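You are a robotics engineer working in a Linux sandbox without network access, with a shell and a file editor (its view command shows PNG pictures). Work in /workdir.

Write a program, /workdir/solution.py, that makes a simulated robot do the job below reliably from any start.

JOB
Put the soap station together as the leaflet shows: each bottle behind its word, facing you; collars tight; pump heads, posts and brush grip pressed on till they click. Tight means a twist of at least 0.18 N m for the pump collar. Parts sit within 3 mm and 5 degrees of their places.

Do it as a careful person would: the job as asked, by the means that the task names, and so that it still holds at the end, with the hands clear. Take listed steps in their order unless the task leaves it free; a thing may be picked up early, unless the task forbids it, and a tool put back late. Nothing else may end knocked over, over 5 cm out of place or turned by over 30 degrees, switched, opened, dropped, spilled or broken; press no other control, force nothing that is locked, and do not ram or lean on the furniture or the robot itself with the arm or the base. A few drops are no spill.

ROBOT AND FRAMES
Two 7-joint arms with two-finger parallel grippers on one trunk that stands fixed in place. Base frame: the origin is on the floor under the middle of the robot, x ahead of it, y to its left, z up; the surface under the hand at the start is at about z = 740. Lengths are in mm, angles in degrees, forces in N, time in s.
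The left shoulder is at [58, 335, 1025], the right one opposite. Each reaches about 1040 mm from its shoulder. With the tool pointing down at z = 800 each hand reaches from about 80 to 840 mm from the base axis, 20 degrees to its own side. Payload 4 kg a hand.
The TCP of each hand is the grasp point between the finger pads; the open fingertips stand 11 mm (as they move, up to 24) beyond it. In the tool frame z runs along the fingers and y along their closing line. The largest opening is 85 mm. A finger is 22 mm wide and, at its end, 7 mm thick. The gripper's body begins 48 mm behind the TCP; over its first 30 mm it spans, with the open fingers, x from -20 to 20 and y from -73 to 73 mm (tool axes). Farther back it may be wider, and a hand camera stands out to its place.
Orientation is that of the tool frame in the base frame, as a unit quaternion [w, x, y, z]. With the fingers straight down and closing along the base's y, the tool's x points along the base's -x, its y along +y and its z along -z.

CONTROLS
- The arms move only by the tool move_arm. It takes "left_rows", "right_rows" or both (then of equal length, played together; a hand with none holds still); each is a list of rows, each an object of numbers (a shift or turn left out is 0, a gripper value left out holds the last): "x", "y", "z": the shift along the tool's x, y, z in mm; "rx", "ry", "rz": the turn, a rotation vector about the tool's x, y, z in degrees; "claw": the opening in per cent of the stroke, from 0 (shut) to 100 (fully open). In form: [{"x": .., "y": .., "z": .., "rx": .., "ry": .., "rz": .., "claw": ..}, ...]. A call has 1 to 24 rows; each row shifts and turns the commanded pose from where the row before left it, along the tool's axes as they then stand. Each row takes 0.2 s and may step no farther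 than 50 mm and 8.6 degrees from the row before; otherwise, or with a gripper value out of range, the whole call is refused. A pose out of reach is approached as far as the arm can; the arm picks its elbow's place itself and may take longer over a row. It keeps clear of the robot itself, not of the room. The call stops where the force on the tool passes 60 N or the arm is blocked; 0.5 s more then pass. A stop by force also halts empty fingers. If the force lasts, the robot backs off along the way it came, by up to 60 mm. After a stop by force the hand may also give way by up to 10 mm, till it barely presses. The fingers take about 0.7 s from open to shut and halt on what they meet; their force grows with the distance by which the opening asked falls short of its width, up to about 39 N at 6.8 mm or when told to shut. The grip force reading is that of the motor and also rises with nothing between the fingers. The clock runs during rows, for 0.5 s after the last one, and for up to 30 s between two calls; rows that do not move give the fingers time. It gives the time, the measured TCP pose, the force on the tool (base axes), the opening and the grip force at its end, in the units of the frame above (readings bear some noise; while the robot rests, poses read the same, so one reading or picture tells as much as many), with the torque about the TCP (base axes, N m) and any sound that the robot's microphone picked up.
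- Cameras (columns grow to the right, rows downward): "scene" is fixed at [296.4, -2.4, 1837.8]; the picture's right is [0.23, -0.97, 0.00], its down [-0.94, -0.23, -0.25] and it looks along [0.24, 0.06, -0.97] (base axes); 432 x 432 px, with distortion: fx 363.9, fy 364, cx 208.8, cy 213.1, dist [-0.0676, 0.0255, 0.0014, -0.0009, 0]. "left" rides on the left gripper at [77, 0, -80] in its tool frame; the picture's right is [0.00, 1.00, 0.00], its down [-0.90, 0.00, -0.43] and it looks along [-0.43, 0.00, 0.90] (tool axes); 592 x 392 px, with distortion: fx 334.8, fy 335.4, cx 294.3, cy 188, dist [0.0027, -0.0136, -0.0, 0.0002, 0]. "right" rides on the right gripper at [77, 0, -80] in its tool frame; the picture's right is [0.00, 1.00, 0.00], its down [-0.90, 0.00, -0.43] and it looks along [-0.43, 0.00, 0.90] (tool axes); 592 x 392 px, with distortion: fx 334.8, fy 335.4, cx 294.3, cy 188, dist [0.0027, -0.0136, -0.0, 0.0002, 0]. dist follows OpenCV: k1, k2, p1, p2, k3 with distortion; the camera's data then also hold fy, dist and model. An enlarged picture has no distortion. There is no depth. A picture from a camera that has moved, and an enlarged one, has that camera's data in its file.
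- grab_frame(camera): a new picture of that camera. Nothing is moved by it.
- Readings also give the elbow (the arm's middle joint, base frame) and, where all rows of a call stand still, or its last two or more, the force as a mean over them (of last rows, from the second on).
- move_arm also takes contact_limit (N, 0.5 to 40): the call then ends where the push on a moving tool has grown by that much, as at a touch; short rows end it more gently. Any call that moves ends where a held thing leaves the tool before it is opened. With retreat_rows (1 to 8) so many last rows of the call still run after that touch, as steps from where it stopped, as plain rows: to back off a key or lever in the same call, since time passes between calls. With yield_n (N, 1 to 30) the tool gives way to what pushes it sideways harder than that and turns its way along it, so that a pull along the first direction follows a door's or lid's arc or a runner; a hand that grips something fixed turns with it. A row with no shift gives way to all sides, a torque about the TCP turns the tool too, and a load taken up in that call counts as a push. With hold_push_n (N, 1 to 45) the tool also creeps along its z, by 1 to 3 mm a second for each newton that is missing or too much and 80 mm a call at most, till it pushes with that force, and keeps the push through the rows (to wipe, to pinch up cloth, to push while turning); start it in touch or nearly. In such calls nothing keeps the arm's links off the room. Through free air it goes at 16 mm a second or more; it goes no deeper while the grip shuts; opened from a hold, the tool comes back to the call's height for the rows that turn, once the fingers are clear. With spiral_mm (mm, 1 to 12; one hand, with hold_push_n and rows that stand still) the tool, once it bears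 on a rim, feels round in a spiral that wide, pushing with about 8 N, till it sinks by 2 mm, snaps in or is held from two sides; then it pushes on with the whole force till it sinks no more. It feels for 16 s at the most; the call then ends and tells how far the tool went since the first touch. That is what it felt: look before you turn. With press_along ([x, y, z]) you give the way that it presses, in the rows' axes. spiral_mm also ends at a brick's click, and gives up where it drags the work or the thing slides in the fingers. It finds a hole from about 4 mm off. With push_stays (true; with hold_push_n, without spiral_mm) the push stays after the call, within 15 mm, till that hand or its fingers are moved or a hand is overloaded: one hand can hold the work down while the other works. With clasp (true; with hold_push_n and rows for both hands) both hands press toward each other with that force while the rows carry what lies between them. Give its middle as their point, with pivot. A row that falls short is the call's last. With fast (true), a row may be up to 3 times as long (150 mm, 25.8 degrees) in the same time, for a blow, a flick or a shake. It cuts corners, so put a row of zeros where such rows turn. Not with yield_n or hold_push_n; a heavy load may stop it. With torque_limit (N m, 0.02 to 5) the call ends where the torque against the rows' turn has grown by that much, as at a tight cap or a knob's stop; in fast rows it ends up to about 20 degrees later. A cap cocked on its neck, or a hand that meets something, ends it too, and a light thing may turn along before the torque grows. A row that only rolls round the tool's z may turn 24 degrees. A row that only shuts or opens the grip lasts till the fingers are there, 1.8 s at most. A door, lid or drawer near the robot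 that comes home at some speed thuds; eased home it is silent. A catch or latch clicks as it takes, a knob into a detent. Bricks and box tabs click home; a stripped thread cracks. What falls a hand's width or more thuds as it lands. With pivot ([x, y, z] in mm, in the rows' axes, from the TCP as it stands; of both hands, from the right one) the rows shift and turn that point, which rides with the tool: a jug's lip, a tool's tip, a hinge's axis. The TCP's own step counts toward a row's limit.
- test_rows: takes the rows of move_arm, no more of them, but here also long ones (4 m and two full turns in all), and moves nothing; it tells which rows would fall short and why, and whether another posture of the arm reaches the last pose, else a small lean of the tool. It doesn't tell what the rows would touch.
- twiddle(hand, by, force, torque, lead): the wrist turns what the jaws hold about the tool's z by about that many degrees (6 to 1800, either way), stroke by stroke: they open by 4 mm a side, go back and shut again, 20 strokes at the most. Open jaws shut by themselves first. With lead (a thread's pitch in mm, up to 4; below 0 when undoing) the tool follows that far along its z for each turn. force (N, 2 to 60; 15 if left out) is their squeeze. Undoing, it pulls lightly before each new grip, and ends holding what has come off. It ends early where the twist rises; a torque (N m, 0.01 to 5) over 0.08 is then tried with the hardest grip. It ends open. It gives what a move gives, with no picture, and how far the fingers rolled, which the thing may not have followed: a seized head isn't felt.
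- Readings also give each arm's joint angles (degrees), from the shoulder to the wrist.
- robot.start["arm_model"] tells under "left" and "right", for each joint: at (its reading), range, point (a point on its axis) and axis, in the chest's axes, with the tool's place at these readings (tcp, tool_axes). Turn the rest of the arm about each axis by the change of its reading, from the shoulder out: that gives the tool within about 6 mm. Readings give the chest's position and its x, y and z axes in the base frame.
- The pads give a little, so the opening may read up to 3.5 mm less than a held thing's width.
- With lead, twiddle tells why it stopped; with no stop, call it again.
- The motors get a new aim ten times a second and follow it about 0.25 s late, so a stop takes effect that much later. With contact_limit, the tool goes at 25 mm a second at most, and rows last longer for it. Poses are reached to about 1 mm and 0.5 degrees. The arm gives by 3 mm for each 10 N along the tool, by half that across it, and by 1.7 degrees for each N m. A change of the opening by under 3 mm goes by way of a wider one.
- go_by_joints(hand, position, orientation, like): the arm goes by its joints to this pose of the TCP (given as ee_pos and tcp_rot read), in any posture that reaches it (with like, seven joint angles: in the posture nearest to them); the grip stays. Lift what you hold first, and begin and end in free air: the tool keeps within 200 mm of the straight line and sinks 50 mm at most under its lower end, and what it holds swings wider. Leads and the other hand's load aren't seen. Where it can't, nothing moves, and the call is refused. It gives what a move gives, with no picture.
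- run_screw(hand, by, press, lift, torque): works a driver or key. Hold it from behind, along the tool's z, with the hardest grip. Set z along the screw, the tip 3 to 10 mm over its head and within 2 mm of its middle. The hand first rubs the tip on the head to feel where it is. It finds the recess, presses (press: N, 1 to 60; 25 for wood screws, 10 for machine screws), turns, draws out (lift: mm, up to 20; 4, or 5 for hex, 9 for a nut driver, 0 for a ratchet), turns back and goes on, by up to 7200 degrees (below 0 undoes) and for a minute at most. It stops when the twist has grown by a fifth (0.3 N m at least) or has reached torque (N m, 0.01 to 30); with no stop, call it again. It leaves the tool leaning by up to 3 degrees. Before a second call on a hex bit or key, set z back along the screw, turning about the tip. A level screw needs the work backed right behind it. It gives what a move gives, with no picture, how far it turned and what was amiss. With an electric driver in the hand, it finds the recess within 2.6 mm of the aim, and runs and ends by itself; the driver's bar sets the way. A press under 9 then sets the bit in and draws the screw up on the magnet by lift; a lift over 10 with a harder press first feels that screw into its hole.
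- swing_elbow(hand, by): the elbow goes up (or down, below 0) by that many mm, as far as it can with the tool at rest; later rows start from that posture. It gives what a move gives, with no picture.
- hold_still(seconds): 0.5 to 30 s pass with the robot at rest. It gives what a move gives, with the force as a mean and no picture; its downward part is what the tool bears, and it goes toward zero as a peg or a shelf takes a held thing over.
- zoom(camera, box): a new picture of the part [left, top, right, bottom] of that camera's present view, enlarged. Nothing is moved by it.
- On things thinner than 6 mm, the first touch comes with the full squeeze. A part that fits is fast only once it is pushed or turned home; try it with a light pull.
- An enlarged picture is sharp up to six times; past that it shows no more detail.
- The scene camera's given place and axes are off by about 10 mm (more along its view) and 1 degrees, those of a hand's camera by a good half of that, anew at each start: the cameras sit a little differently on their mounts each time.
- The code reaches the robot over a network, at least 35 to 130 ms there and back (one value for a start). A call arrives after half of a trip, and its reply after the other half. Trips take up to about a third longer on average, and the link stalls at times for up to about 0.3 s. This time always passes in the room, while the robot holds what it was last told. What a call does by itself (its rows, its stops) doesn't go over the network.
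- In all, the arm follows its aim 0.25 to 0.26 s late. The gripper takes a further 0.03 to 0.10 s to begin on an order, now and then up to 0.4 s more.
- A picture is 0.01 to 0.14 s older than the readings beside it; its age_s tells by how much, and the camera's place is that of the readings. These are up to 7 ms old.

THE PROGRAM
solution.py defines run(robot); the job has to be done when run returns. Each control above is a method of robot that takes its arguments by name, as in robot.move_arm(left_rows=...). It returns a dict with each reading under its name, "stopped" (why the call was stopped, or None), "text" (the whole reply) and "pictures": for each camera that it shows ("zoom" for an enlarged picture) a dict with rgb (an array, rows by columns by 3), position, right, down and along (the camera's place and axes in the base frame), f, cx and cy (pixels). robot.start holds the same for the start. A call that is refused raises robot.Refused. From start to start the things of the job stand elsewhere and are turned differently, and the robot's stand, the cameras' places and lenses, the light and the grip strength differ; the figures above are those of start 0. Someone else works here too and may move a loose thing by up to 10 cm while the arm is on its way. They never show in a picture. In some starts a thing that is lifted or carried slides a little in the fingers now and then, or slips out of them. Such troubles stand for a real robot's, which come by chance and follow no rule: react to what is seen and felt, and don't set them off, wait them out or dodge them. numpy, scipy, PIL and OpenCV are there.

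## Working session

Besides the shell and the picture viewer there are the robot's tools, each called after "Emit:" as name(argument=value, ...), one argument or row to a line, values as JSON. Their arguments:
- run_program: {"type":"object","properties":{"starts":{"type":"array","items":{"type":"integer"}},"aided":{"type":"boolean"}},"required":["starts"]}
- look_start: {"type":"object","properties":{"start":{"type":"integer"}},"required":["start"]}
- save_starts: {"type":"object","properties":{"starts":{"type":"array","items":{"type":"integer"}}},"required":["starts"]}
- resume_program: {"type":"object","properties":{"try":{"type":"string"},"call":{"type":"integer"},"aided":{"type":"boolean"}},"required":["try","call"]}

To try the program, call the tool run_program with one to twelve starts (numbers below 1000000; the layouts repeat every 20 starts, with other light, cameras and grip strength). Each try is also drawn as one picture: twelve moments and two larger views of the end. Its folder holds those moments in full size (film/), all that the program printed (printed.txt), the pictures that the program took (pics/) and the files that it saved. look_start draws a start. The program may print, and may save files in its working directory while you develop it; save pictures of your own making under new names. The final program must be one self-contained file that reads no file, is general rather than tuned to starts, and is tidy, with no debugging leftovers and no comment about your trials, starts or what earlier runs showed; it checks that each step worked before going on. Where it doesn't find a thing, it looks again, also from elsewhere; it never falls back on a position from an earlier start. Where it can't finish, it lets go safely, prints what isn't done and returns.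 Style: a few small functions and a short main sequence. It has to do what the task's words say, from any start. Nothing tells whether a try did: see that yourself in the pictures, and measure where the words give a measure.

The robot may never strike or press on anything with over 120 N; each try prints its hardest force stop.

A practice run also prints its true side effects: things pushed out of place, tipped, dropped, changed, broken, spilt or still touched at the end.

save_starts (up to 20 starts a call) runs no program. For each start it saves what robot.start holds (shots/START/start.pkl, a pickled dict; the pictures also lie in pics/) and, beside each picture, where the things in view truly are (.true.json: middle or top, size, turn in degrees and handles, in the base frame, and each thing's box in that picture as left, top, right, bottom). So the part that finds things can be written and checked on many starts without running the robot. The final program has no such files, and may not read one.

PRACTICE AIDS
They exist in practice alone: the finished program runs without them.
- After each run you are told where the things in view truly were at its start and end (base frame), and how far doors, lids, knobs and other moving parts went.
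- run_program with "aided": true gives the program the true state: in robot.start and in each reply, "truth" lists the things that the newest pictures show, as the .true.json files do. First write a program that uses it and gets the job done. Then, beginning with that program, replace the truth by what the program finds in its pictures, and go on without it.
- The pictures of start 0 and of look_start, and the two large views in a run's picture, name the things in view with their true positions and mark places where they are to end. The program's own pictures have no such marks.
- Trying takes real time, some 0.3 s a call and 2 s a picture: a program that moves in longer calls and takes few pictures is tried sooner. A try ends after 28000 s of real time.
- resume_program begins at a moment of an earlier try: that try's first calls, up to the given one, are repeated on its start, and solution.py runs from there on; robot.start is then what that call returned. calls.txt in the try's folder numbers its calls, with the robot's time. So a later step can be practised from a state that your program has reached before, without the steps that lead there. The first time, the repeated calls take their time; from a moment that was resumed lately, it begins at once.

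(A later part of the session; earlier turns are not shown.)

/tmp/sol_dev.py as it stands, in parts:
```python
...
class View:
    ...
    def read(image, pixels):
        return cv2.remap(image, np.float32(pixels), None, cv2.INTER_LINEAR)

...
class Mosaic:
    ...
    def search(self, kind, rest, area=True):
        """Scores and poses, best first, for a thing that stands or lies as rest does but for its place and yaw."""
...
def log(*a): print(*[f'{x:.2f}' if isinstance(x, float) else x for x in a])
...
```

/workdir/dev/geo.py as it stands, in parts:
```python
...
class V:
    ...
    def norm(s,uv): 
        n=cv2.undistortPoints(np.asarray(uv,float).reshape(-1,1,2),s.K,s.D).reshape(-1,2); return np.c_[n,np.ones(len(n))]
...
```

```bash
cd /workdir && grep -h "move" runs/017*/log.txt | python -c "
import sys,re,numpy as np
n=0
for l in sys.stdin:
    m=re.search(r'err \[(.*)\]',l)
    if m:
        e=np.array(m[1].split(),float); n+=1
print(n)
"; python - <<'E'
import glob,re,numpy as np
for f in sorted(glob.glob('/workdir/runs/017*/log.txt')):
    L=open(f).read().split('\n')
    for i,l in enumerate(L):
        m=re.search(r'move .* err \[(.*)\]',l)
        if m:
            e=np.array(m[1].split(),float)
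            if np.linalg.norm(e)>2.2 and "['" not in L[i-1] and '["' not in L[i-1]: print(f[-10:-8],re.sub(' +',' ',L[i-1])[:110],e)
E
```

```text
2871
83  23 l [ 491.9 15.8 1076.8] F [ 0.4 -0.4 0. ] w 85.10 j [ 15 34 -43 62 24 88 130]  [ 2.1 -0.1  0.6 -0.5 -0.   0.3]
83  58 l [ 331.3 498.2 1060.5] F [-0.7 0.7 -0.4] w 85.10 j [-62 3 -31 101 1 76 119]  [ 1.8 -1.3 -0.5  0.1  0.2 -0.1]
83  127 r [338.7 50.9 808.6] F [-0.3 0.4 -0.7] w 49.90 j [ 35 43 -30 99 28 46 43]  [ 1.8 -0.7  1.4 -0.1 -0.1 -0.1]
83  145 l [307.4 53.5 974. ] F [-0.4 -0.2 0.3] w 85.10 j [ 2 25 -63 104 24 66 112]  [-2.4  0.3 -3.8  0.1 -0.   0. ]
83  150 l [349.7 15.6 968.5] F [-0.1 -1.3 0.1] w 85.10 j [ 26 24 -30 95 12 65 11]  [ 0.4  2.3  1.7 -0.2 -0.1 -0.4]
83  154 l [363. 74. 969.4] F [-0.6 -0.2 -1.1] w 85.10 j [ 37 17 -4 102 1 61 -86]  [-2.  -1.1  0.8 -0.4 -0.  -0. ]
83  188 l [446.5 118.9 803.7] F [-0.7 -0.8 -0.6] w 52.10 j [ 19 38 -13 106 13 38 -37]  [ 0.7  1.2  2.8 -0.  -0.2  0. ]
83  191 l [445.1 122.3 767. ] F [0.3 0.9 0.2] w 52.10 j [ 20 41 -11 108 14 32 -38]  [-1.4 -2.2 -0.5 -0.1  0.3  0. ]
83  194 l [445.4 122.6 797. ] F [-0.2 -0.1 -1.5] w 35.50 j [ 20 38 -13 107 13 37 -37]  [-0.4 -1.  -2.  -0.1 -0.2  0. ]
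83  232 l [556.1 136.7 780.4] F [-1.3 -1.2 -9.5] w 4.80 j [ 13 48 -14 87 15 46 -22]  [-0.4 -0.6  3.4  0.2  0.1  0. ]
83  241 l [545.6 90.9 787.1] F [ 1.1 -1. -9.6] w 4.80 j [ -1 61 -54 84 52 63 116]  [-0.3 -0.5 -3.   0.3  0.1 -0.2]
83  264 r [534.1 130.3 915.4] F [ 0.3 0.1 -1.3] w 24.30 j [ 45 56 1 42 -1 83 -44]  [-1.9 -1.  -0.4  0.1  0.5 -0.2]
83  307 r [ 327. -499.4 1058.2] F [-0.2 -0.3 -0.4] w 16.00 j [ 21 0 55 104 0 76 -46]  [-1.1  2.8  1.8  0.1  0.1  0.1]
83  308 r [ 332.2 -500.5 1059.8] F [ 0.7 0.1 -0.2] w 16.00 j [ 21 2 55 103 -1 76 -45]  [ 0.9 -2.1  0.2 -0.5 -0.   0.1]
83  320 l [336.7 54.5 884.5] F [ 0.4 -1.4 -0.8] w 49.40 j [ 9 33 -51 110 32 53 23]  [-0.5  2.2  0.5  0.1 -0.   0.1]
83  338 l [340.9 130.4 917.3] F [-0.1 -0.2 0.6] w 51.80 j [ -2 22 -48 115 20 52 8]  [-0.3 -1.  -2.3 -0.1 -0.1  0.3]
83  340 l [339.7 128. 808. ] F [ 0.3 0. -0.7] w 51.80 j [ 10 34 -35 123 34 34 -5]  [ 1.4  1.1 -1.6 -0.2 -0.1 -0.2]
83  378 l [537.5 61.5 881.3] F [ 0.3 -0.9 -0.5] w 52.00 j [ 15 43 -26 78 20 63 -44]  [ 2.2  0.6 -1.4  0.1  0.2  0. ]
83  439 l [ 533.5 -3.5 1007.2] F [-1. 0.3 0.1] w 13.50 j [ 19 44 -40 56 27 88 -1]  [-1.5  1.5 -2.2  0.1 -0.  -0.2]
83  463 l [644.1 443.7 947.2] F [ 0.1 -0.3 -0.9] w 29.60 j [-24 47 -29 59 21 79 4]  [-1.4  0.6 -2.2  0.1 -0.1 -0.1]
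83  464 l [643.3 444.2 906.6] F [-0.3 0.1 0.4] w 29.60 j [-24 48 -28 63 22 73 3]  [-2.2  0.2 -0.7  0.3 -0.1 -0.1]
83  501 l [380.5 -19.3 944.3] F [-0.4 0.7 0.2] w 49.40 j [ 17 37 -50 89 30 68 10]  [ 2.2  0.6  0.7  0.3  0.2 -0.1]
83  510 l [382.6 -13.9 946.8] F [ 0.1 0. -0.4] w 33.00 j [ 16 36 -50 89 29 69 12]  [-1.5 -2.  -1.8 -0.   0.1  0.1]
83  512 l [535.9 -6.9 942.2] F [-0.6 0.8 -0.5] w 33.00 j [ 16 49 -43 63 32 80 15]  [ 0.1  0.8  2.8 -0.1 -0.1 -0.1]
83  616 l [548.6 416.3 793.2] F [-0.1 -0.3 0.6] w 50.40 j [-30 41 -19 105 -1 27 58]  [ 1.2 -0.5  1.9  0.1  0.1  0.1]
83  626 l [534.7 68.4 945.7] F [0.9 0.7 0.3] w 33.50 j [ 5 33 -28 87 6 52 39]  [-2.3 -1.1 -1.4 -0.2 -0.1 -0.2]
83  627 l [534.8 67.8 943.1] F [-0.2 -0.1 0.7] w 33.50 j [ 5 33 -28 87 6 52 39]  [-2.  -0.9 -0.4 -0.1 -0.2 -0.1]
83  731 l [373.2 479.3 795.1] F [0. 0. 0.1] w 40.90 j [-15 31 14 124 -15 27 -29]  [-1.3 -2.4 -0.6  0.4 -0.2 -0.1]
83  753 l [534.5 -4.4 930.5] F [ 0.2 -0.1 0.8] w 35.40 j [ 30 43 -9 66 6 72 -20]  [-0.7 -0.4  8.5  0.4 -0.3 -0. ]
83  789 l [ 512.7 -165.8 958.8] F [-0.7 0.1 0. ] w 31.30 j [ 40 44 -14 60 8 62 10]  [-0.5  1.8  1.1  0.4 -0.2  0.5]
83  791 l [ 513.8 -166.2 905.9] F [-0.1 -0.1 -0.2] w 31.30 j [ 39 47 -14 65 8 55 9]  [ 0.1  1.1  2.2  0.3 -0.1  0.3]
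83  825 r [ 511.3 -224.3 959.2] F [ 0.3 -0.3 -0.4] w 30.80 j [ 36 18 26 106 -7 44 -8]  [ 1.1  2.1  1.1  0.  -0.3  0.5]
83  860 l [ 353.2 -183.9 947.7] F [-0.6 0.2 0.2] w 33.80 j [ 46 47 -32 60 23 79 33]  [ 0.3  1.1 -2.7  0.2 -0.  -0.2]
83  874 l [599. 179.4 937.9] F [-0.6 -0.7 0.8] w 17.80 j [ 0 42 -30 70 20 73 60]  [ 0.7  1.4  1.6 -0.2  0.1 -0.3]
84  10 l [ 491.9 16. 1079. ] F [ 0.6 -0.5 -0.2] w 85.10 j [ 15 34 -42 62 23 88 131]  [ 2.  -0.  -1.6  0.   0.3  0.1]
84  27 l [544.7 -19.7 988.5] F [0.5 0.7 0.9] w 85.10 j [ 37 39 3 60 -2 76 -94]  [ 2.   1.9 -0.5  0.1 -0.   0. ]
84  48 l [ 332.2 500.8 1060.5] F [ 0.9 -0.2 -0.1] w 85.10 j [-57 3 -26 101 2 76 119]  [-0.7 -2.2 -0.5  0.1 -0.1 -0.1]
84  50 r [ 426.7 -346.8 1064.1] F [ 0. -0.6 0.7] w 85.10 j [-27 10 -29 93 5 78 140]  [ 1.4 -1.8  0.1  0.3  0.3 -0.1]
84  110 r [375.4 41.6 913.6] F [0.5 0.1 0.5] w 40.90 j [ 44 32 -8 90 5 59 -62]  [-1.4  1.3  1.4 -0.1  0.  -0.4]
84  111 r [373.6 42.9 794.1] F [ 1. -0.1 0.5] w 40.90 j [ 46 42 -6 97 6 42 -63]  [-3.3  0.3  0.4 -0.1 -0.1 -0.4]
84  114 r [377.8 43. 766.9] F [ 0.7 -0.1 -0.2] w 40.90 j [ 46 45 -6 97 6 38 -64]  [ 2.5  1.1 -0.9 -0.1  0.   0. ]
84  126 r [342.6 90.5 795.3] F [ 0.7 0.4 -0.2] w 35.40 j [ 52 43 -6 93 6 44 -69]  [-2.5 -0.5 -0.8  0.2  0.1 -0. ]
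84  127 r [345.8 86.9 914.7] F [ 0.5 0. -0.7] w 35.40 j [ 51 33 -7 86 5 60 -67]  [1.7 2.7 0.3 0.3 0.1 0. ]
84  131 r [ 327.3 -497.8 1061.7] F [ 0.2 0.3 -0.4] w 35.40 j [ 2 1 35 103 0 77 -62]  [-1.9  2.9 -1.7 -0.2  0.  -0.1]
84  136 l [307.5 89.4 968.9] F [-0.2 -0.3 -0.5] w 85.10 j [ -3 20 -61 109 20 63 116]  [-2.7 -1.4  1.3 -0.2  0.  -0.1]
84  146 l [362.9 118. 971.7] F [ 0.1 0.1 -0.4] w 85.10 j [ 29 13 -6 106 1 61 -85]  [ 0.9 -1.3 -1.5 -0.1 -0.3  0.1]
84  162 l [ 307.7 -150.9 797. ] F [ 1.4 0.2 -0.7] w 24.20 j [ 52 48 -18 85 18 50 -52]  [-2.9  1.8  0.9  0.1 -0.   0.2]
84  176 l [ 332.6 500.8 1061.1] F [-0.2 0.2 -0.3] w 35.40 j [ -8 2 25 102 -1 77 -36]  [ 1.7  2.2 -1.1  0.4 -0.2  0.4]
84  208 r [535.2 -40.3 780.4] F [-0.7 -0.5 -9.2] w 4.60 j [ 40 50 16 82 -16 50 -18]  [-1.2  0.4  2.5  0.1  0.   0. ]
84  215 r [536.8 -60.5 912.3] F [ 0.6 0.1 -0.3] w 20.90 j [ 39 39 17 77 -12 66 -19]  [-1.2  0.5  2.7  0.1  0.  -0. ]
84  228 r [537.7 -61.1 779.3] F [-0.9 -0.6 -9.1] w 4.90 j [ 17 51 -22 84 22 50 135]  [ 0.6 -1.   3.6  0.  -0.1 -0. ]
84  237 r [ 529.1 -104.2 787. ] F [-0.8 -1. -8.7] w 4.90 j [ 40 47 24 90 -24 48 -7]  [ 0.3 -1.8 -3.7 -0.1 -0.2 -0. ]
84  243 r [ 527.1 -105.1 914.6] F [ 0. -0.5 -0.5] w 39.70 j [ 42 36 28 84 -18 64 -11]  [-2.3  1.4  0.4  0.   0.2  0.2]
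84  246 r [ 545.5 -569.5 918. ] F [ 0.1 -0.4 -1.1] w 39.70 j [-14 38 22 77 -15 67 68]  [ 1.1  0.9 -3.   0.3 -0.2  0. ]
84  247 r [ 542.8 -571. 800.4] F [ 0.1 0. -0.3] w 39.70 j [-15 47 20 86 -19 50 72]  [-2.   0.8  3.1 -0.2  0.3 -0.1]
84  254 r [ 545.1 -566. 870.9] F [0.1 0.6 0. ] w 24.10 j [-14 42 22 82 -16 60 69]  [ 2.3 -1.4 -0.9  0.1 -0.1 -0. ]
84  273 r [ 588.8 -303.8 912.2] F [-0.4 -1.1 0. ] w 22.10 j [ 10 23 11 115 -31 15 34]  [-3.5  0.7  1.2 -0.1 -0.2  0.2]
84  280 r [ 589.6 -300.9 873.2] F [ 0.8 0.3 -0.1] w 5.80 j [ 2 27 1 117 -34 6 39]  [ 0.9 -0.7 -3.1  0.   0.  -0.1]
84  283 r [512.8 -24.8 867.9] F [ 0.2 0.7 -0.2] w 5.80 j [ 82 44 57 109 -41 23 -8]  [-1.   2.1  1.9 -0.2  0.2  0.4]
84  286 r [513.7 -20.5 842.3] F [-0.2 0. -0.4] w 5.80 j [ 80 45 52 109 -43 20 -6]  [-0.  -2.1  1.1 -0.1 -0.5 -0. ]
84  327 r [512.8 -23. 914.6] F [ 0.1 0.5 -1.1] w 66.00 j [ 85 40 62 106 -34 30 -12]  [-0.4  2.2  0.3  0.1 -0.   0. ]
84  332 r [ 362.8 -223.7 815.3] F [0.9 0.2 0.9] w 66.00 j [ 44 28 33 129 -30 31 72]  [ 1.3 -1.7  1.1  0.1 -0.1  0. ]
84  339 r [ 366.1 -225.6 868.8] F [ 0.5 0.1 -0.1] w 49.70 j [ 50 20 41 125 -20 41 64]  [1.5 1.8 1.2 0.  0.  0.1]
84  357 r [523.8 23.6 914.2] F [ 0.1 0. -0.2] w 51.70 j [ 54 46 34 68 -24 73 48]  [ 1.5  2.7  0.8  0.  -0.   0. ]
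84  360 r [ 376. -349.8 915.6] F [ 0.1 -0.1 -1. ] w 51.70 j [ 42 16 56 122 -17 50 44]  [-2.3 -0.5 -0.6 -0.1 -0.2  0.2]
84  368 r [ 376. -350.3 871.4] F [ 0. 0.2 -0.5] w 35.50 j [ 36 22 51 126 -25 43 52]  [-1.9  0.3 -1.4 -0.   0.  -0.1]
84  385 r [518.7 20.9 915.8] F [-1. -0.2 1.2] w 45.70 j [ 54 45 33 69 -23 72 48]  [-2.2 -0.2 -0.8 -0.3 -0.4  0.4]
84  388 r [ 326.6 -499.6 1061.9] F [ 0.3 0. -0.4] w 45.70 j [ 33 0 67 104 0 76 35]  [-3.4 -0.4 -1.9 -0.1 -0.2  0. ]
84  394 l [446.2 360.9 912.2] F [1. 0.3 0.7] w 68.00 j [-13 16 3 117 -22 42 83]  [-0.6 -1.8  2.7  0.2 -0.   0.1]
84  408 l [ 516.8 -132. 961.1] F [ 0.4 -0.1 -1. ] w 51.90 j [36 44 -9 60 -5 67 50]  [ 1.7  4.  -0.7  0.1  0.   0.3]
84  409 l [ 523.3 -130.1 883. ] F [-0.3 0.2 -1.5] w 51.90 j [ 35 48 -10 66 -5 57 52]  [-0.4 -2.4 -0.4  0.1  0.   0.1]
84  411 l [ 523.8 -131.1 875.8] F [-0.1 0.3 -0.7] w 51.90 j [ 34 49 -10 66 -5 56 53]  [-0.3 -2.8 -1.1 -0.4  0.2  0.1]
84  432 l [ 331.9 501. 1058.8] F [-0.3 -0.1 0.3] w 61.90 j [ -9 2 24 103 -1 76 47]  [ 1.6 -1.4  1.2  0.2  0.3  0.3]
84  438 r [422. 154.1 914.8] F [-1. 0.1 0.5] w 68.80 j [ 58 46 11 61 -8 73 120]  [-4.1 -0.6  0.2 -0.  -0.2  0.1]
84  441 r [418. 159.6 877.1] F [0.4 0.5 0. ] w 68.80 j [ 59 48 10 64 -8 68 122]  [ 1.   1.9 -1.1  0.2 -0.  -0.1]
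84  448 r [416.2 160.6 976.7] F [ 0.2 0. -0.7] w 51.80 j [ 59 44 12 54 -9 83 122]  [ 2.5  3.2 -1.6 -0.1  0.2 -0.1]
84  452 r [ 520.9 -203.1 975. ] F [-0.1 -0.4 -1. ] w 51.80 j [ 37 28 34 87 -16 69 89]  [-2.8  0.2  0.  -0.5 -0.2 -0. ]
84  453 r [ 520.6 -203.6 880.2] F [ 0.3 -0.5 -1.3] w 51.80 j [ 35 35 31 96 -20 55 93]  [-3.3 -0.   0.5 -0.2 -0.1 -0. ]
84  462 r [ 522.1 -198.2 893.1] F [-0.1 -0.4 -0.3] w 61.90 j [ 35 34 31 94 -20 58 91]  [-0.4  2.3  0.7  0.  -0.   0. ]
84  468 r [ 521.5 -198.9 913.3] F [-0.4 -0.1 -0.4] w 29.80 j [ 36 32 31 92 -19 60 90]  [-0.7  1.2  1.7  0.   0.  -0.2]
84  471 r [510.9 142.2 913.4] F [ 0.9 -0.6 0.1] w 29.80 j [ 66 47 41 71 -35 59 21]  [-4.6 -2.8  0.4 -0.  -0.5 -0.4]
84  472 r [518.1 143.4 908.9] F [-0.2 -0.9 -0.1] w 29.80 j [ 66 47 40 71 -36 58 21]  [ 1.8  1.4 -0.5  0.3  0.3  0.1]
84  473 r [516.7 146.3 903.1] F [ 0. 0.1 -0.2] w 29.80 j [ 66 48 40 71 -36 57 21]  [ 2.5  0.1 -0.5  0.3  0.3  0.1]
84  479 r [ 516.4 143.6 1006.3] F [ 0.3 -0.1 -0.8] w 13.40 j [ 65 43 43 61 -32 71 16]  [-0.3  2.  -1.5 -0.   0.1 -0. ]
84  482 r [ 518.1 -199. 1003.3] F [-0.6 0.6 0.6] w 13.40 j [ 60 21 60 100 -24 55 16]  [ 0.7 -1.9  1.9  0.1  0.   0.1]
84  483 r [ 518.3 -198.8 1000.1] F [-0.3 0.4 -0.6] w 13.40 j [ 60 22 60 101 -25 55 17]  [ 1.2 -2.1  1.  -0.  -0.   0.2]
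84  507 r [ 330.9 -502. 1060.9] F [ 0.3 0.7 -0.8] w 24.40 j [ 44 3 81 103 -3 76 0]  [ 2.   1.  -0.9 -0.3 -0.   0. ]
84  510 l [518.9 206.5 944. ] F [ 0.4 -0.2 0.6] w 30.20 j [ 20 19 6 106 -2 40 -1]  [ 1.7  0.5  1.5  0.  -0.1  0.4]
84  518 l [ 515. 207.3 1007. ] F [-0.8 -0.2 0.2] w 13.90 j [ 20 14 6 100 -1 51 -2]  [-0.5  0.6 -2.2  0.1  0.1 -0.4]
84  550 l [ 331.3 503.5 1058.5] F [-0.6 -0.6 0.7] w 24.10 j [ -2 2 32 103 -1 76 8]  [ 2.8 -2.5  1.5 -0.   0.1  0.1]
84  550 l [ 329.7 497.7 1060.1] F [-0.9 -0.5 -0.5] w 24.10 j [ -2 1 31 103 0 76 6]  [-1.3  1.9 -0.1  0.1  0.1  0.2]
84  555 r [316.1 4.5 946.3] F [-0.8 0.6 -0.1] w 50.40 j [ 74 22 30 100 -13 61 23]  [-3.2  3.9 -1.3  0.2 -0.3  0.1]
84  558 r [312.8 10.8 790.2] F [ 0.5 -0.9 0.4] w 50.40 j [ 69 38 23 111 -24 36 32]  [ 0.9 -1.9  2.5 -0.1 -0.1  0. ]
84  565 r [312.8 10.7 947. ] F [0.4 1. 0.3] w 33.90 j [ 74 23 30 100 -13 60 23]  [ 0.3 -1.5 -2.   0.3  0.2  0. ]
84  679 r [309. 344. 943.9] F [-0.8 -1. -0.8] w 50.50 j [65 52 -9 47 5 67 7]  [-2.5 -0.8  0.4  0.2 -0.1 -0. ]
84  682 r [307.7 344.8 792.5] F [-0.4 0.2 0.4] w 50.50 j [65 60 -8 58 6 48 6]  [-2.3 -2.3  1.7  0.2 -0.2 -0. ]
84  693 r [ 520.1 -135.6 948.4] F [-0.3 -0.5 0.1] w 33.30 j [13 23 -6 99 -7 45 35]  [ 3.3 -1.2 -2.7 -0.1  0.  -0.2]
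84  696 r [ 519.9 -138.4 935. ] F [-0.2 -0.7 0. ] w 33.30 j [ 13 24 -6 101 -7 43 36]  [-0.9  1.9  0.7 -0.2 -0.  -0.2]
84  782 r [ 518.4 -134.1 945.8] F [ 1.2 0. -0.1] w 41.50 j [ 32 30 14 85 -7 65 -49]  [-2.2  0.9 -0.8  0.   0.1  0. ]
84  785 r [ 311.7 -149.4 943.5] F [0.2 0.1 0.1] w 41.50 j [ 38 8 2 119 0 53 -29]  [ 0.   2.1  1.5 -0.   0.  -0.2]
84  807 r [ 519.9 -201.3 940.2] F [-0.2 0.1 0.3] w 34.80 j [21 28 8 90 -4 62 -3]  [-2.   0.9 -0.8 -0.  -0.  -0. ]
84  823 r [342.5 89. 947.2] F [0.1 0.1 0. ] w 24.10 j [ 39 34 -28 82 17 68 73]  [-0.2 -1.2 -2.2  0.1  0.  -0. ]
84  846 r [ 605. -359.3 958.6] F [ 0.1 -0.6 0.6] w 31.10 j [ 18 30 24 87 -3 54 -37]  [ 1.8 -0.2  2.  -0.3 -0.5 -0.3]
84  855 r [ 603.6 -355.7 917. ] F [ 0. -0.2 0.1] w 14.60 j [ 18 32 24 92 -4 47 -38]  [ 0.2 -2.3 -2.   0.  -0.   0. ]
84  858 r [582.4 51.4 910.2] F [ 0.3 0.5 -1.1] w 14.60 j [ 44 43 9 70 1 54 -29]  [-2.3  2.9  4.4  0.  -0.2 -0. ]
84  874 r [585.3 56.3 928.8] F [0.3 0.2 0.2] w 25.30 j [ 44 43 9 67 1 57 -30]  [ 2.  -1.3  1.9 -0.2 -0.   0.6]
84  879 r [586.3 56.1 961.8] F [-0.1 0.8 0.1] w 31.20 j [ 44 41 9 64 2 62 -29]  [ 1.5  0.9 -1.5  0.   0.   0. ]
84  904 r [587.8 -85.2 929.9] F [ 0.9 -0.5 0.4] w 25.20 j [23 42 -4 66 3 72 23]  [ 0.6  1.9 -1.9  0.1  0.2  0. ]
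84  918 r [ 309.4 -385.2 959. ] F [-0.1 -1. -1.1] w 17.90 j [-58 7 -33 120 -10 62 126]  [ 0.8  1.8  1.3 -0.1 -0.1 -0. ]
84  936 r [ 327.5 -500.1 1060.9] F [ 1. 0.4 -0.1] w 27.80 j [-36 2 -3 102 0 76 61]  [-2.2 -1.1 -0.9  0.1  0.2 -0.1]
89  59 r [486.5 -58.9 986.8] F [ 0.1 -0.2 -0.3] w 85.20 j [ 23 30 -15 78 8 73 -101]  [-0.7  0.5  2.2  0.1  0.2 -0.2]
89  62 r [493.9 -20.6 988.9] F [-0.2 -0.8 -0.6] w 85.20 j [ 16 34 -34 76 20 72 -33]  [-0.6  0.4  2.2 -0.  -0.2 -0.1]
89  160 r [ 503.8 -152. 911.9] F [ 0.7 0.4 -0.2] w 66.50 j [ -8 41 -52 91 34 66 10]  [-0.6 -0.9  3.1 -0.1 -0.2 -0.1]
89  260 l [453. -15.5 780.2] F [ 0.1 -0.3 -8.9] w 4.90 j [ 19 54 -40 88 40 54 20]  [-0.5  0.4  3.7 -0.2 -0.3 -0.2]
89  262 l [453.2 -76. 788.5] F [-0.3 -0.4 -9.3] w 4.90 j [ 26 57 -40 79 39 58 20]  [-0.4 -0.5 -4.2  0.2  0.3  0.3]
89  274 l [453. -76.6 779. ] F [ 0.2 -0.2 -9.6] w 4.70 j [ 26 58 -39 78 39 58 20]  [-0.4  0.3  3.9 -0.3 -0.3  0.2]
89  278 l [ 470.8 -105. 786. ] F [ 0.1 0.3 -9.9] w 4.70 j [ 38 55 -17 71 17 56 -58]  [-0.3  1.  -2.7 -0.2  0.3 -0.2]
89  280 l [ 470.9 -105. 780.2] F [ 0.2 -0.3 -10.3] w 4.70 j [ 38 56 -17 71 17 56 -58]  [-0.1  0.8 -2.3 -0.2  0.3 -0.2]
89  292 l [ 470.8 -105.2 779.7] F [ 0.5 0.1 -9. ] w 4.90 j [ 38 56 -18 70 18 57 -58]  [ 0.2 -0.4  4.1 -0.1 -0.3  0. ]
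89  293 l [471.2 -84. 787.4] F [ 0.9 -0.2 -8.5] w 4.90 j [ 36 54 -18 74 18 55 -58]  [ 0.5  0.  -3.6 -0.   0.1 -0.2]
89  376 r [462.7 40.9 883.2] F [ 0.1 -0.8 -0.7] w 49.50 j [ 15 53 -58 78 46 73 35]  [-1.5  0.8  1.8 -0.3 -0.1 -0.1]
89  420 r [ 330. -500.2 1062.2] F [0.1 0.6 0.7] w 45.90 j [-58 3 -28 101 2 76 26]  [ 0.   0.2 -2.2 -0.3  0.   0.2]
89  560 l [ 332.1 500.4 1058.9] F [ 0.1 -0.2 0.2] w 24.60 j [ -7 2 27 103 -1 76 4]  [ 2.   0.7  1.1 -0.1 -0.1  0.2]
89  708 r [ 464.8 -114.4 942.6] F [ 0.7 -0.1 -0.3] w 49.80 j [ 42 26 21 93 -10 62 12]  [ 0.3  0.5  2.4  0.1 -0.2 -0.1]
89  810 r [338.5 220.9 795. ] F [0.4 0.5 0.7] w 41.60 j [60 56 -6 65 5 60 20]  [-1.3 -1.9 -0.5  0.2 -0.  -0. ]
89  849 r [527.4 76.8 912.9] F [-0.2 0.3 0.6] w 14.80 j [ 36 49 -12 56 10 75 64]  [ 1.2 -0.2  2.1 -0.3 -0.2 -0.1]
89  879 r [526.4 -63.4 896.9] F [ 0. -0.1 0. ] w 14.50 j [30 38 0 80 0 62 20]  [-0.3 -0.5  2.2 -0.3  0.1  0. ]
89  895 l [ 293. -281.4 960.6] F [ 0. -0.4 0. ] w 33.70 j [ 55 43 -27 65 20 61 -6]  [-0.4  2.4 -0.8 -0.2 -0.   0.2]
89  896 l [ 292.9 -280.7 790.8] F [ 0.9 0. -0.7] w 33.70 j [ 57 54 -21 77 25 38 -11]  [-1.   2.4 -1.2 -0.3  0.1  0. ]
89  897 l [ 294.7 -281.3 786. ] F [ 1. 0.2 -0.3] w 33.70 j [ 57 54 -21 77 25 38 -11]  [ 0.   2.2 -2.2 -0.3  0.2 -0. ]
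< truncated lines 132-238 >
....1  0.2 -0.4]
95  520 l [ 446.2 -118.5 944.7] F [-1. -0.1 -0.2] w 50.30 j [ 36 46 -29 60 21 78 7]  [-1.4  2.5  0.3 -0.   0.1 -0. ]
95  605 l [338.1 93.9 946.2] F [-0.2 -0.1 -0.9] w 49.90 j [ 35 15 -6 110 2 56 -19]  [-0.6 -1.8 -1.2  0.1  0.1 -0.1]
95  607 l [336.1 89.3 792.3] F [ 0.4 -0.1 0. ] w 49.90 j [ 38 32 -4 121 5 28 -22]  [-0.5  3.2  0.5  0.2 -0.2  0.1]
95  610 l [338.1 95.2 765. ] F [ 0.4 -0.2 0.3] w 49.90 j [ 37 36 -4 122 6 22 -22]  [-0.2 -2.5  0.2 -0.3  0.2  0.1]
95  616 l [449.7 -52.9 941.9] F [0.3 0.1 0.4] w 33.60 j [ 40 37 -7 73 5 70 -20]  [ 0.8 -2.  -0.8  0.1 -0.3 -0.3]
95  734 l [ 447.7 -117.4 943.9] F [-0.8 0. 0.3] w 24.60 j [ 34 47 -33 60 24 78 95]  [ 0.8  2.6  1.1  0.  -0.2  0.2]
95  752 l [ 334.6 498.7 1062.9] F [ 0.1 0. -0.3] w 34.90 j [-33 2 -2 101 1 77 109]  [ 2.2 -4.2 -2.9 -0.4 -0.4  0.1]
95  757 r [632.7 -97.5 942.8] F [-0.2 -0.3 -0.3] w 41.60 j [ 8 52 -39 52 30 84 -102]  [-1.5  2.   2.2 -0.2 -0.  -0. ]
95  765 r [634.2 -97.4 947.3] F [-0.2 -0.8 1.6] w 24.60 j [ 8 52 -39 51 30 84 -104]  [ 0.  -0.7 -2.3  0.1  0.1  0.2]
95  786 r [ 593.1 -368.1 958.1] F [0. 0.3 0.5] w 31.30 j [-49 51 -76 86 46 67 10]  [-0.7  1.3  1.8  0.6  0.1  0.1]
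95  816 r [ 600. -313.1 961.6] F [-0.1 -0.4 -0.8] w 31.10 j [-26 48 -60 72 41 82 -9]  [-1.5  1.5 -1.6 -0.1 -0.  -0.1]
95  834 r [511.6 -2.8 929.9] F [-0.7 0. -0.2] w 25.30 j [ 9 52 -60 71 44 80 -14]  [ 0.9  0.5 -1.9 -0.   0.   0.5]
95  836 r [512. -3.2 946.7] F [ 0.8 -0.5 -0.1] w 25.30 j [ 9 51 -60 69 43 82 -13]  [ 0.6  1.3 -1.7 -0.   0.   0.4]
95  844 l [ 307.6 -197.8 946.4] F [-0.6 -0.3 -0.4] w 34.10 j [ 49 46 -36 62 26 78 23]  [ 1.2  2.9 -1.4 -0.3 -0.1  0.2]
95  846 l [ 312. -197.3 789.5] F [-0.5 0.5 -0.7] w 34.10 j [ 49 56 -31 74 30 58 19]  [-0.3 -1.3 -1.7  0.3  0.4  0.2]
95  847 l [ 312.2 -194.7 783.6] F [-1. -0.1 0.5] w 34.10 j [ 49 56 -31 75 30 56 18]  [-1.1 -1.  -1.7  0.3  0.4  0.2]
96  251 r [634.2 22.9 780.6] F [-0.6 0.3 -7.9] w 4.80 j [ 33 56 -4 69 17 44 -45]  [-2.5  0.8  5.1 -0.1 -0.2 -0.1]
96  253 r [577. 43.3 791.7] F [ 0.2 0.4 -9.1] w 4.80 j [ 39 51 -3 78 17 41 -51]  [ 3.  -0.6 -4.9  0.2 -0.2 -0. ]
96  272 r [581.1 43.9 779.6] F [-0.2 -0.4 -9. ] w 5.00 j [ 19 67 -44 57 43 70 124]  [ 0.6 -0.5  4.1 -0.1 -0.   0.1]
96  282 r [574.1 -2.4 788.8] F [ 0.6 0.6 -9.2] w 5.00 j [ 29 55 -8 68 8 58 -37]  [ 0.8  0.1 -5.2 -0.1  0.2 -0.1]
96  296 r [572.7 -3.1 779.3] F [-0.3 -0.5 -7.7] w 5.00 j [ 28 56 -8 68 8 57 -37]  [-0.7  1.   4.2  0.  -0.5 -0. ]
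96  298 r [595.2 -8.1 789.2] F [ 0.5 -0.4 -9. ] w 5.00 j [ 27 57 -8 64 8 60 -36]  [ 0.7 -1.5 -5.5  0.1  0.1 -0.2]
96  307 r [ 443.7 -431.1 914.5] F [ 1.2 -0.8 -0.8] w 40.10 j [-30 22 -20 107 9 52 48]  [-1.2 -1.8  0.5 -0.   0.1  0.3]
96  309 r [ 444.1 -430.8 802.4] F [ 0.2 0.6 -0.5] w 40.10 j [-26 34 -15 114 15 33 43]  [-0.7 -1.7  1.2  0.1  0.   0.3]
96  529 l [670.5 315.8 947.8] F [0. 0. 0.] w 29.50 j [ 3 35 4 78 -5 52 9]  [ 2.6  0.2 -2.2 -0.2 -0.1  0.3]
96  566 l [455.8 436.9 944. ] F [-0.5 -0.4 -0.8] w 51.00 j [-11 12 9 117 -10 38 24]  [-3.2 -0.   0.2 -0.3  0.1 -0. ]
96  579 l [ 581.7 -104.2 945.3] F [-0.6 0.3 -0.5] w 33.70 j [35 45 -7 60 3 60 10]  [-0.8  2.4 -0.6  0.1  0.   0.4]
96  602 r [ 584.4 -103.9 945.6] F [0. 0.4 0.7] w 49.90 j [ 16 41 -15 67 10 73 1]  [-1.2 -3.2 -0.6 -0.   0.  -0.3]
96  685 r [438.3 240.1 943.6] F [ 0.2 -0.1 -0.1] w 50.00 j [ 55 46 -8 58 13 63 -26]  [ 1.5  0.1  1.9 -0.1  0.1  0.4]
96  809 l [443.1 246. 943.3] F [-0.4 -0.4 -0.8] w 50.50 j [ 19 18 9 106 -3 57 70]  [-0.7  1.3  1.7 -0.1 -0.1 -0.2]
96  810 l [443.1 245.4 790.7] F [ 0.3 -0.3 -0.5] w 50.50 j [ 17 34 7 116 -7 30 73]  [-0.1  1.4  2.  -0.1 -0.2 -0.2]
96  854 l [ 331.6 500.5 1058.4] F [0.2 0.4 0.1] w 44.60 j [ -7 2 27 102 -1 76 77]  [ 0.8 -1.4  1.6 -0.3 -0.1  0.2]
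96 1059 r [ 327.3 -498.9 1062. ] F [ 0.1 0.7 -0.2] w 25.10 j [-13 1 20 103 0 76 1]  [-2.9  0.4 -2.   0.1  0.2 -0.1]
97  6 r [ 329.3 -500.7 1062.9] F [ 0.2 0.1 -0.1] w 85.20 j [-45 2 -13 101 1 77 120]  [-0.7 -0.7 -2.9  0.4 -0.2  0.3]
97  26 l [642.7 122.8 985.5] F [ 0.8 0.6 -0.8] w 85.00 j [ 25 39 13 62 -10 72 -89]  [ 0.6  2.1  0.3 -0.2 -0.2 -0.1]
97  47 l [ 331.2 501.3 1062.5] F [-0.2 -0.4 0. ] w 85.00 j [-49 3 -17 101 1 76 120]  [-1.3 -1.2 -2.5 -0.   0.  -0.2]
97  51 r [ 547.4 -224.4 1060.8] F [-0.2 0. -0.2] w 85.20 j [ -7 30 -35 69 17 86 134]  [ 1.   2.1  3.4  0.1 -0.1 -0.1]
97  56 r [ 584.8 -192.4 1068.3] F [ 0.2 0.3 -0.3] w 85.20 j [ 6 27 -16 68 9 78 53]  [-0.3 -1.4 -3.4  0.1  0.2 -0.1]
97  127 r [642. 82.9 927.3] F [ 0.1 0.8 -0.6] w 24.10 j [ 41 53 7 47 3 68 -34]  [ 0.9 -0.6  3.1 -0.   0.3  0.1]
97  129 r [639.5 83.7 829.8] F [0.6 0.5 0.1] w 24.10 j [ 42 57 7 56 3 55 -36]  [-0.2 -1.6 -2.4  0.2 -0.2  0.1]
97  131 r [638.3 83.4 822.2] F [-0.2 -0.4 -0.3] w 24.10 j [ 42 58 7 56 3 54 -36]  [-0.3 -0.3 -2.9  0.2 -0.2  0.1]
97  141 r [638.6 81.9 917.2] F [ 0.2 -0.4 0.2] w 21.60 j [ 41 53 6 48 3 67 -34]  [ 0.2  1.5 -2.2 -0.1 -0.5 -0.1]
97  143 r [ 641.8 -153. 916.4] F [-1.1 0.6 0. ] w 21.60 j [ 33 32 15 98 11 24 -34]  [ 1.6  3.7 -0.7  0.2 -0.1 -0.3]
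97  144 r [ 639.7 -146.7 850.6] F [ 0. 0.1 -0.3] w 21.60 j [ 35 39 17 101 11 15 -38]  [-2.  -2.4  0.7 -0.  -0.1  0.2]
97  154 r [630.5 126.6 871.7] F [-0.4 -0.1 -0.2] w 6.20 j [ 55 52 18 67 8 40 -47]  [-0.9 -0.1 -2.5  0.2 -0.2 -0.1]
97  176 r [ 331.7 -500.7 1066.3] F [0.2 0.1 0.4] w 16.00 j [ 17 1 52 102 -1 77 -32]  [ 1.3 -1.2 -6.3  0.1  0.1 -0.1]
97  177 r [ 328.3 -498.8 1057.9] F [-0.3 -0.7 -0.1] w 16.00 j [ 17 0 51 104 0 76 -32]  [-1.8  1.1  2.1  0.1  0.1  0. ]
97  183 l [ 539.2 -279.9 912.1] F [0. 0.5 1. ] w 66.50 j [ 44 52 -15 59 13 40 -1]  [ 0.2 -1.8  3.5 -0.1  0.   0.2]
97  184 l [ 534.3 -280.7 820.9] F [ 0.1 -0.7 0.5] w 66.50 j [ 46 58 -12 65 14 29 -4]  [ 0.8  2.7 -1.6  0.   0.  -0.3]
97  197 l [631.3 178.1 821.2] F [-0.1 -0.1 -0.5] w 49.40 j [-16 46 -32 102 12 14 31]  [-0.2 -0.  -2.2  0.1  0.1  0.3]
97  211 l [ 412.9 -222.9 916.2] F [-0.2 0.2 0. ] w 52.20 j [ 40 47 -30 67 19 56 12]  [ 2.1  1.7 -0.6 -0.  -0.2  0. ]
97  223 l [633. 178.6 871.2] F [-0.3 0.4 -0.7] w 35.10 j [ -5 43 -27 85 14 44 23]  [-2.9 -2.1 -2.   0.1 -0.1 -0.1]
97  224 l [634.2 172.9 842.7] F [ 0.1 0.6 -0.8] w 35.10 j [ -4 45 -25 86 15 40 22]  [ 1.1  1.   2.   0.1 -0.2 -0. ]
97  226 l [634.7 172.6 836.1] F [ 0. -0.4 -0.7] w 35.10 j [ -4 46 -25 86 15 39 22]  [ 2.2  0.9  0.8  0.2 -0.1 -0. ]
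97  235 l [633.9 176.2 917.1] F [-0.7 0.8 1.2] w 68.20 j [ -6 39 -28 81 12 50 24]  [-0.6 -1.5 -2.3 -0.1 -0.3 -0. ]
97  250 l [649.1 17.4 956.4] F [-0.1 -0.4 -1.1] w 52.10 j [ 9 53 -36 49 16 75 52]  [ 0.1  0.1  3.8  0.1 -0.   0.1]
97  252 l [646.3 19.3 885.4] F [ 0.4 -0.4 -2.1] w 52.10 j [ 8 56 -35 58 17 65 52]  [-0.5  2.7 -2.1 -0.1 -0.2  0.1]
97  265 l [552.2 303.5 914.4] F [-0.6 0.4 0. ] w 68.30 j [-26 51 -53 72 27 84 127]  [-1.6  1.5  0.2  0.3  0.2  0.1]
97  270 l [551.4 302. 824.7] F [-0.7 1. 0.1] w 68.30 j [-26 57 -49 78 31 72 124]  [-0.5  0.6  3.4  0.2  0.2 -0.1]
97  274 l [550.6 299.9 979.7] F [-0.1 0. -0.5] w 52.10 j [-25 47 -53 67 24 91 127]  [ 3.  -1.3 -4.  -0.  -0.7 -0.1]
97  280 l [654.7 -47.4 876.7] F [-1.1 -0.1 -1. ] w 52.10 j [ 16 61 -33 46 17 69 49]  [-1.1 -0.2  2.5 -0.2  0.  -0.2]
97  311 l [ 652.5 -48.9 1005.4] F [-0.6 0. -0.3] w 13.50 j [ 28 48 -15 43 14 75 -13]  [ 2.5 -1.   0.2 -0.3 -0.2 -0.2]
97  312 l [651.5 -49.9 999.9] F [ 0. 0.2 -0.2] w 13.50 j [ 28 48 -15 45 14 74 -14]  [ 2.5  0.3 -1.6 -0.2  0.  -0.3]
97  315 l [648.5 -47.7 988.4] F [-0.4 0.4 -0.1] w 13.50 j [ 28 48 -14 48 14 71 -14]  [-2.5 -1.1  0.7  0.2 -0.2 -0.1]
97  336 l [668.7 366.1 947.7] F [ 0.4 -0.1 0. ] w 29.60 j [-7 35 -6 78 6 52 -8]  [ 1.2 -1.9 -2.5  0.1 -0.1 -0.1]
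97  337 l [670.6 362.4 909.8] F [ 0.4 -0.9 0. ] w 29.60 j [-6 38 -6 81 7 47 -9]  [ 2.4  2.  -1.3  0.2 -0.1  0.1]
97  338 l [665.6 363.5 899.3] F [-0.3 -0.2 0.1] w 29.60 j [-6 38 -6 84 7 44 -9]  [-2.5 -0.3  2.1  0.   0.3  0. ]
97  344 l [ 667.8 362.8 1007.5] F [-0.1 0.4 -0.6] w 14.20 j [-8 33 -8 71 6 62 -8]  [ 1.   0.5 -2.3 -0.1 -0.1 -0. ]
97  348 l [ 645.1 17.3 1001.2] F [-0.6 -0.3 -1. ] w 14.20 j [ 22 41 -15 58 12 67 -9]  [-0.3 -0.2 -2.3 -0.1  0.   0.1]
97  376 l [520.1 212. 795.4] F [-0.2 -0.9 -1.3] w 49.20 j [-10 40 -25 111 13 22 37]  [ 2.2 -0.2 -0.   0.1 -0.  -0.1]
97  386 l [648.1 -49.5 945.7] F [ 0.3 -0.7 0.5] w 33.50 j [ 23 50 -20 53 14 64 7]  [-0.5  3.1 -0.9  0.1  0.2  0.2]
97  390 l [652.2 -45.5 934.2] F [ 0.1 -0.3 0.5] w 33.50 j [ 22 51 -20 53 14 64 7]  [-1.  -2.1  0.9 -0.2 -0.2  0.1]
97  408 l [ 335.3 500.3 1060.2] F [ 0.3 -0.2 0.1] w 44.00 j [-26 2 7 101 0 76 14]  [ 5.1  1.4 -0.2 -0.1 -0.2  0.1]
97  493 r [651.4 -49.1 946.2] F [-0.8 0. 0.6] w 50.20 j [ 32 54 21 40 -17 88 -91]  [-1.2  1.7 -1.2  0.1 -0.1  0.1]
97  500 r [411.9 286.2 796.3] F [1.2 0.3 1.1] w 50.20 j [ 52 59 -13 60 7 48 20]  [ 1.3  1.3 -1.2 -0.1 -0.   0.2]
97  509 r [653. 10.2 945.5] F [ 0.9 -0.1 1. ] w 33.60 j [ 22 47 -10 56 1 64 26]  [ 2.6  4.1  0.2  0.2 -0.  -0.1]
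97  510 r [645.6 11. 943.3] F [-0.3 1. -0.1] w 33.60 j [23 46 -8 59 -1 62 26]  [-1.2 -2.4  0.1  0.1  0.2  0.3]
97  512 r [646.5 12. 934.1] F [-1. -0.4 -0.6] w 33.60 j [23 46 -8 59 -1 61 26]  [-1.4 -1.3  1.2  0.2 -0.   0.3]
97  538 r [645.5 12.2 942.8] F [-0.1 0.1 -0.7] w 44.00 j [23 46 -9 58 0 63 26]  [-0.1 -0.1  2.3 -0.2 -0.2 -0.1]
97  542 r [ 329.4 -495.4 1057.8] F [ 0.1 1.1 -0.8] w 44.00 j [-13 1 19 103 0 76 25]  [-1.2 -4.5  2.2 -0.1  0.  -0.1]
97  544 r [ 329.1 -501.5 1062.3] F [ 0.6 -0.3 -0.2] w 44.00 j [-14 1 20 102 0 76 26]  [-0.7  1.6 -2.3 -0.1  0.  -0.1]
97  548 l [647.8 18.4 941.6] F [0.5 1. 0. ] w 49.90 j [ 22 58 -21 34 18 90 52]  [-3.1  2.5  3.4 -0.1 -0.2  0.2]
97  550 l [650.4 13.3 909.1] F [-1.3 -0.5 -0.2] w 49.90 j [ 22 59 -21 37 18 86 51]  [ 2.2  0.3 -2.4  0.  -0.2  0.2]
97  650 r [431.2 136.7 797.7] F [ 0.5 -0.8 -0.2] w 40.90 j [ 44 46 -13 91 22 31 -23]  [ 0.4 -2.3 -1.1 -0.2 -0.1 -0. ]
97  657 r [430.5 132.9 945.4] F [ 0.3 -0.4 -0.1] w 24.40 j [ 41 34 -18 82 16 51 -18]  [-2.5  1.3 -1.   0.2  0.1  0.2]
97  660 r [651.5 -51.6 944.2] F [-0.2 -0.2 -0.1] w 24.40 j [ 19 42 -13 67 11 57 -7]  [ 2.4 -1.3  1.5  0.1 -0.1  0. ]
97  671 r [647.6 -52.1 932.3] F [-0.2 0.4 -0.4] w 35.10 j [ 19 42 -12 70 11 55 -8]  [-3.6 -1.   7.7 -0.  -0.8 -0.1]
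97  674 r [648.6 -54.3 958.9] F [-0.2 0.2 -0.3] w 41.20 j [ 19 40 -12 67 10 58 -7]  [-0.3  2.   1.1  0.1  0.1 -0. ]
97  678 r [506.5 146.1 795.3] F [ 0.8 -0.6 0.5] w 41.20 j [ 25 62 -35 62 19 57 62]  [-0.9  5.2  1.1 -0.2 -0.   0.4]
97  681 r [498.8 144.1 768.1] F [-0.5 0.8 0.2] w 41.20 j [ 25 64 -34 65 20 54 62]  [-0.4 -2.4 -0.1 -0.1 -0.   0.3]
97  685 r [498.6 142.9 946.5] F [ 0.3 0.3 -0.3] w 24.10 j [ 26 53 -39 53 17 75 62]  [-0.7 -1.6 -1.8 -0.  -0.  -0. ]
97  689 r [644.1 14. 943.9] F [ 0.8 -0.1 0.5] w 24.10 j [ 35 47 1 56 10 66 -43]  [-1.4  2.2  0.7  0.2  0.1  0.1]
97  699 r [645. 15.2 932.8] F [ 0.1 -0.8 -0.6] w 35.10 j [ 35 48 1 56 10 65 -43]  [-2.8  1.6  8.3 -0.5 -0.2 -0.1]
97  707 r [ 327.9 -501.5 1058.1] F [-0.4 0.5 -0.3] w 35.10 j [ -5 1 29 103 0 76 -34]  [ 0.6  2.5  1.9 -0.3 -0.1 -0. ]
97  708 r [ 330.1 -497.9 1061.2] F [ 0.8 -0.3 0.6] w 35.10 j [ -5 1 28 103 0 76 -34]  [-1.9 -0.9 -1.2  0.2  0.3  0. ]
97  713 l [ 634. -204.6 957.6] F [ 0.8 -0.8 -1.4] w 30.70 j [ 40 51 -10 51 15 49 -13]  [-3.6  3.3  0.6  0.  -0.6  0.2]
97  715 l [ 638.8 -204.5 899.9] F [-0.2 0.1 0.4] w 30.70 j [ 40 54 -9 57 15 40 -14]  [-0.7 -1.1  2.3 -0.1  0.3  0.1]
97  718 l [ 639.7 -206.1 853.7] F [-0.9 0.1 0.2] w 30.70 j [ 41 57 -8 60 16 34 -16]  [ 2.2 -0.4  0.7  0.1  0.4 -0.2]
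97  727 l [695. 212.4 910.7] F [-0.1 -0.3 0.5] w 14.70 j [ 11 35 -1 92 11 23 -15]  [ 1.8 -2.5 -0.3  0.4 -0.1  0.1]
97  743 l [695.4 206.7 874.4] F [-0.1 -0.1 12.6] w 14.70 j [ 13 38 0 95 11 16 -16]  [ 7.9 -0.1 -6.8 -0.4  0.9  0.1]
97  745 l [694.9 205.8 867.4] F [ 1.5 0.1 15.6] w 14.60 j [ 14 39 1 96 11 15 -17]  [ 4.3  0.8 -1.4 -0.   0.8 -0.1]
97  747 l [ 692.3 205. 1019. ] F [ 0.9 -0.2 -1.4] w 14.60 j [ 11 28 -3 82 8 41 -12]  [-10.4   1.   12.5   0.3  -1.3   0.1]
97  767 l [ 330.8 500.5 1056.8] F [0.1 0. 0.6] w 24.00 j [ -6 1 28 104 -1 75 -3]  [0.9 0.1 3.2 0.1 0.1 0. ]
97  775 r [ 598.6 -195.8 969.4] F [ 0.7 0.2 -0.6] w 85.20 j [ 4 35 -18 74 11 69 130]  [ 0.2  1.7 -1.6 -0.  -0.2  0. ]
97  792 r [ 329.1 -502.5 1058.9] F [-0.1 0.4 0.6] w 85.20 j [ 18 1 53 104 -1 76 -66]  [ 2.6  0.4  1.1  0.2  0.1 -0.2]
97  797 l [ 636.3 -257.9 962.9] F [ 0.1 -0.5 -0.1] w 31.60 j [ 44 58 -11 36 15 57 -12]  [ 2.6  0.5 -1.8  0.2 -0.2  0.2]
97  807 l [ 633.2 -255.3 1033.9] F [ 0. 0. -0.4] w 14.60 j [ 45 57 -10 24 14 69 -10]  [-2.6 -0.4 -0.2 -0.1 -0.  -0. ]
97  811 l [ 688.7 211.1 1034.9] F [-0.4 -0.2 -0.6] w 14.60 j [ 9 26 -5 82 8 42 -12]  [-1.6 -1.7 -0.8 -0.3  0.1 -0.1]
97  813 l [688.4 210.5 908.9] F [-0.2 0.1 -0.9] w 14.60 j [ 11 34 -2 94 11 22 -16]  [-1.7 -1.1 -1.2 -0.2  0.2 -0.1]
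97  824 l [691.1 208.2 923.1] F [ 0.2 -0.9 0.2] w 24.70 j [ 12 34 -1 92 10 24 -16]  [-2.5  1.5  7.   0.1 -0.5  0.1]
97  837 r [ 711.2 -205.6 958. ] F [-0.6 0.5 -0.4] w 31.10 j [ 13 44 -5 58 15 67 133]  [ 0.8 -1.4  1.9 -0.1 -0.1 -0.2]
97  839 r [ 707.7 -206.9 803.7] F [0.4 0.1 0.5] w 31.10 j [ 14 53 -2 71 17 46 128]  [ 3.  -4.1  0.3  0.  -0.2 -0.2]
97  840 r [ 715.2 -201.8 798.8] F [-0.6 -0.4 -1.4] w 31.10 j [ 14 54 -3 69 17 47 128]  [-1.7  3.8  0.5  0.  -0.1  0.1]
97  850 r [405.1 53.9 803.5] F [ 0.4 0.6 -1.3] w 14.30 j [58 50 9 78 4 64 41]  [-2.6  3.1 -0.  -0.   0.1 -0.2]
97  884 l [ 330.5 498.5 1057.1] F [-0.1 -1.1 0. ] w 85.30 j [ 14 1 48 104 0 75 -68]  [-1.5  0.2  2.9 -0.   0.3  0.1]
97  890 r [403.2 41.9 945.9] F [-0.3 -0.3 0.1] w 31.00 j [ 38 27 21 113 -72 56 126]  [ 2.7  2.8  1.4  0.1 -0.2 -0.2]
97  892 r [399.8 37.4 788.8] F [0.2 0.3 0.1] w 31.00 j [ 34 48 16 119 -96 54 158]  [-2.9 -1.   0.9 -0.2  0.1  0.2]
97  893 r [398.2 39.7 786.8] F [0.8 0.5 0.2] w 31.00 j [ 34 48 16 119 -96 53 158]  [ 0.7 -1.8 -1.1  0.1  0.  -0. ]
97  903 r [691.4 79.2 908.7] F [-0.3 -0.4 -0.6] w 14.40 j [ 65 66 49 50 -1 57 108]  [-0.1  1.1 -2.1 -0.1 -0.1 -0.1]
97  911 r [690.7 77.1 930.5] F [ 0.2 -0.1 -0.7] w 24.70 j [ 65 64 49 50 -1 59 109]  [-0.2 -2.3 -0.8  0.  -0.   0. ]
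97  917 r [ 327.1 -500.2 1060.8] F [-0.1 0. 0.1] w 24.70 j [ 45 0 79 104 0 76 123]  [-0.3 -2.9 -0.8  0.   0.   0.2]
97  925 l [438.8 -14.7 962.7] F [ 0.1 -0.9 -0.4] w 34.30 j [ 34 33 2 78 -16 73 109]  [-0.1  1.8 -2.9  0.   0.3  0.3]
97  927 l [439.8 -15.9 787.7] F [1. 0.4 0.3] w 34.30 j [ 33 47 -1 90 -19 48 116]  [-1.3  0.2  1.9  0.3  0.1 -0.1]
97  969 l [ 331.8 501.3 1059.5] F [-0.7 0.1 -0.3] w 28.00 j [ 1 2 35 103 -1 76 73]  [ 0.6 -2.1  0.5 -0.2  0.2  0.4]
99  118 r [ 620. -321.3 841.9] F [ 0.1 -0.7 -0.7] w 23.70 j [-10 47 -21 78 18 58 86]  [-1.1 -0.2 -1.9 -0.   0.  -0.2]
99  147 r [ 329.4 -501.2 1062.2] F [0.1 0.7 0.1] w 85.10 j [ -2 1 32 103 -1 76 -67]  [ 1.3  0.4 -2.2  0.2 -0.   0.2]
99  174 l [590. 209.5 912. ] F [ 0.2 -0.5 0.2] w 84.90 j [17 38 8 78 -5 64 11]  [-0.7  0.7  3.   0.   0.  -0. ]
99  182 l [604. 192.8 973.2] F [ 0.7 -0.9 -0.3] w 84.90 j [15 35 2 72 -1 70 25]  [ 1.1 -2.1 -1.2 -0.  -0.3 -0.2]
99  194 l [ 328.7 499.6 1062.2] F [-0.1 -0.3 0.5] w 84.90 j [ 12 1 46 103 0 76 -67]  [-0.2 -1.3 -2.2 -0.2 -0.   0.2]
```

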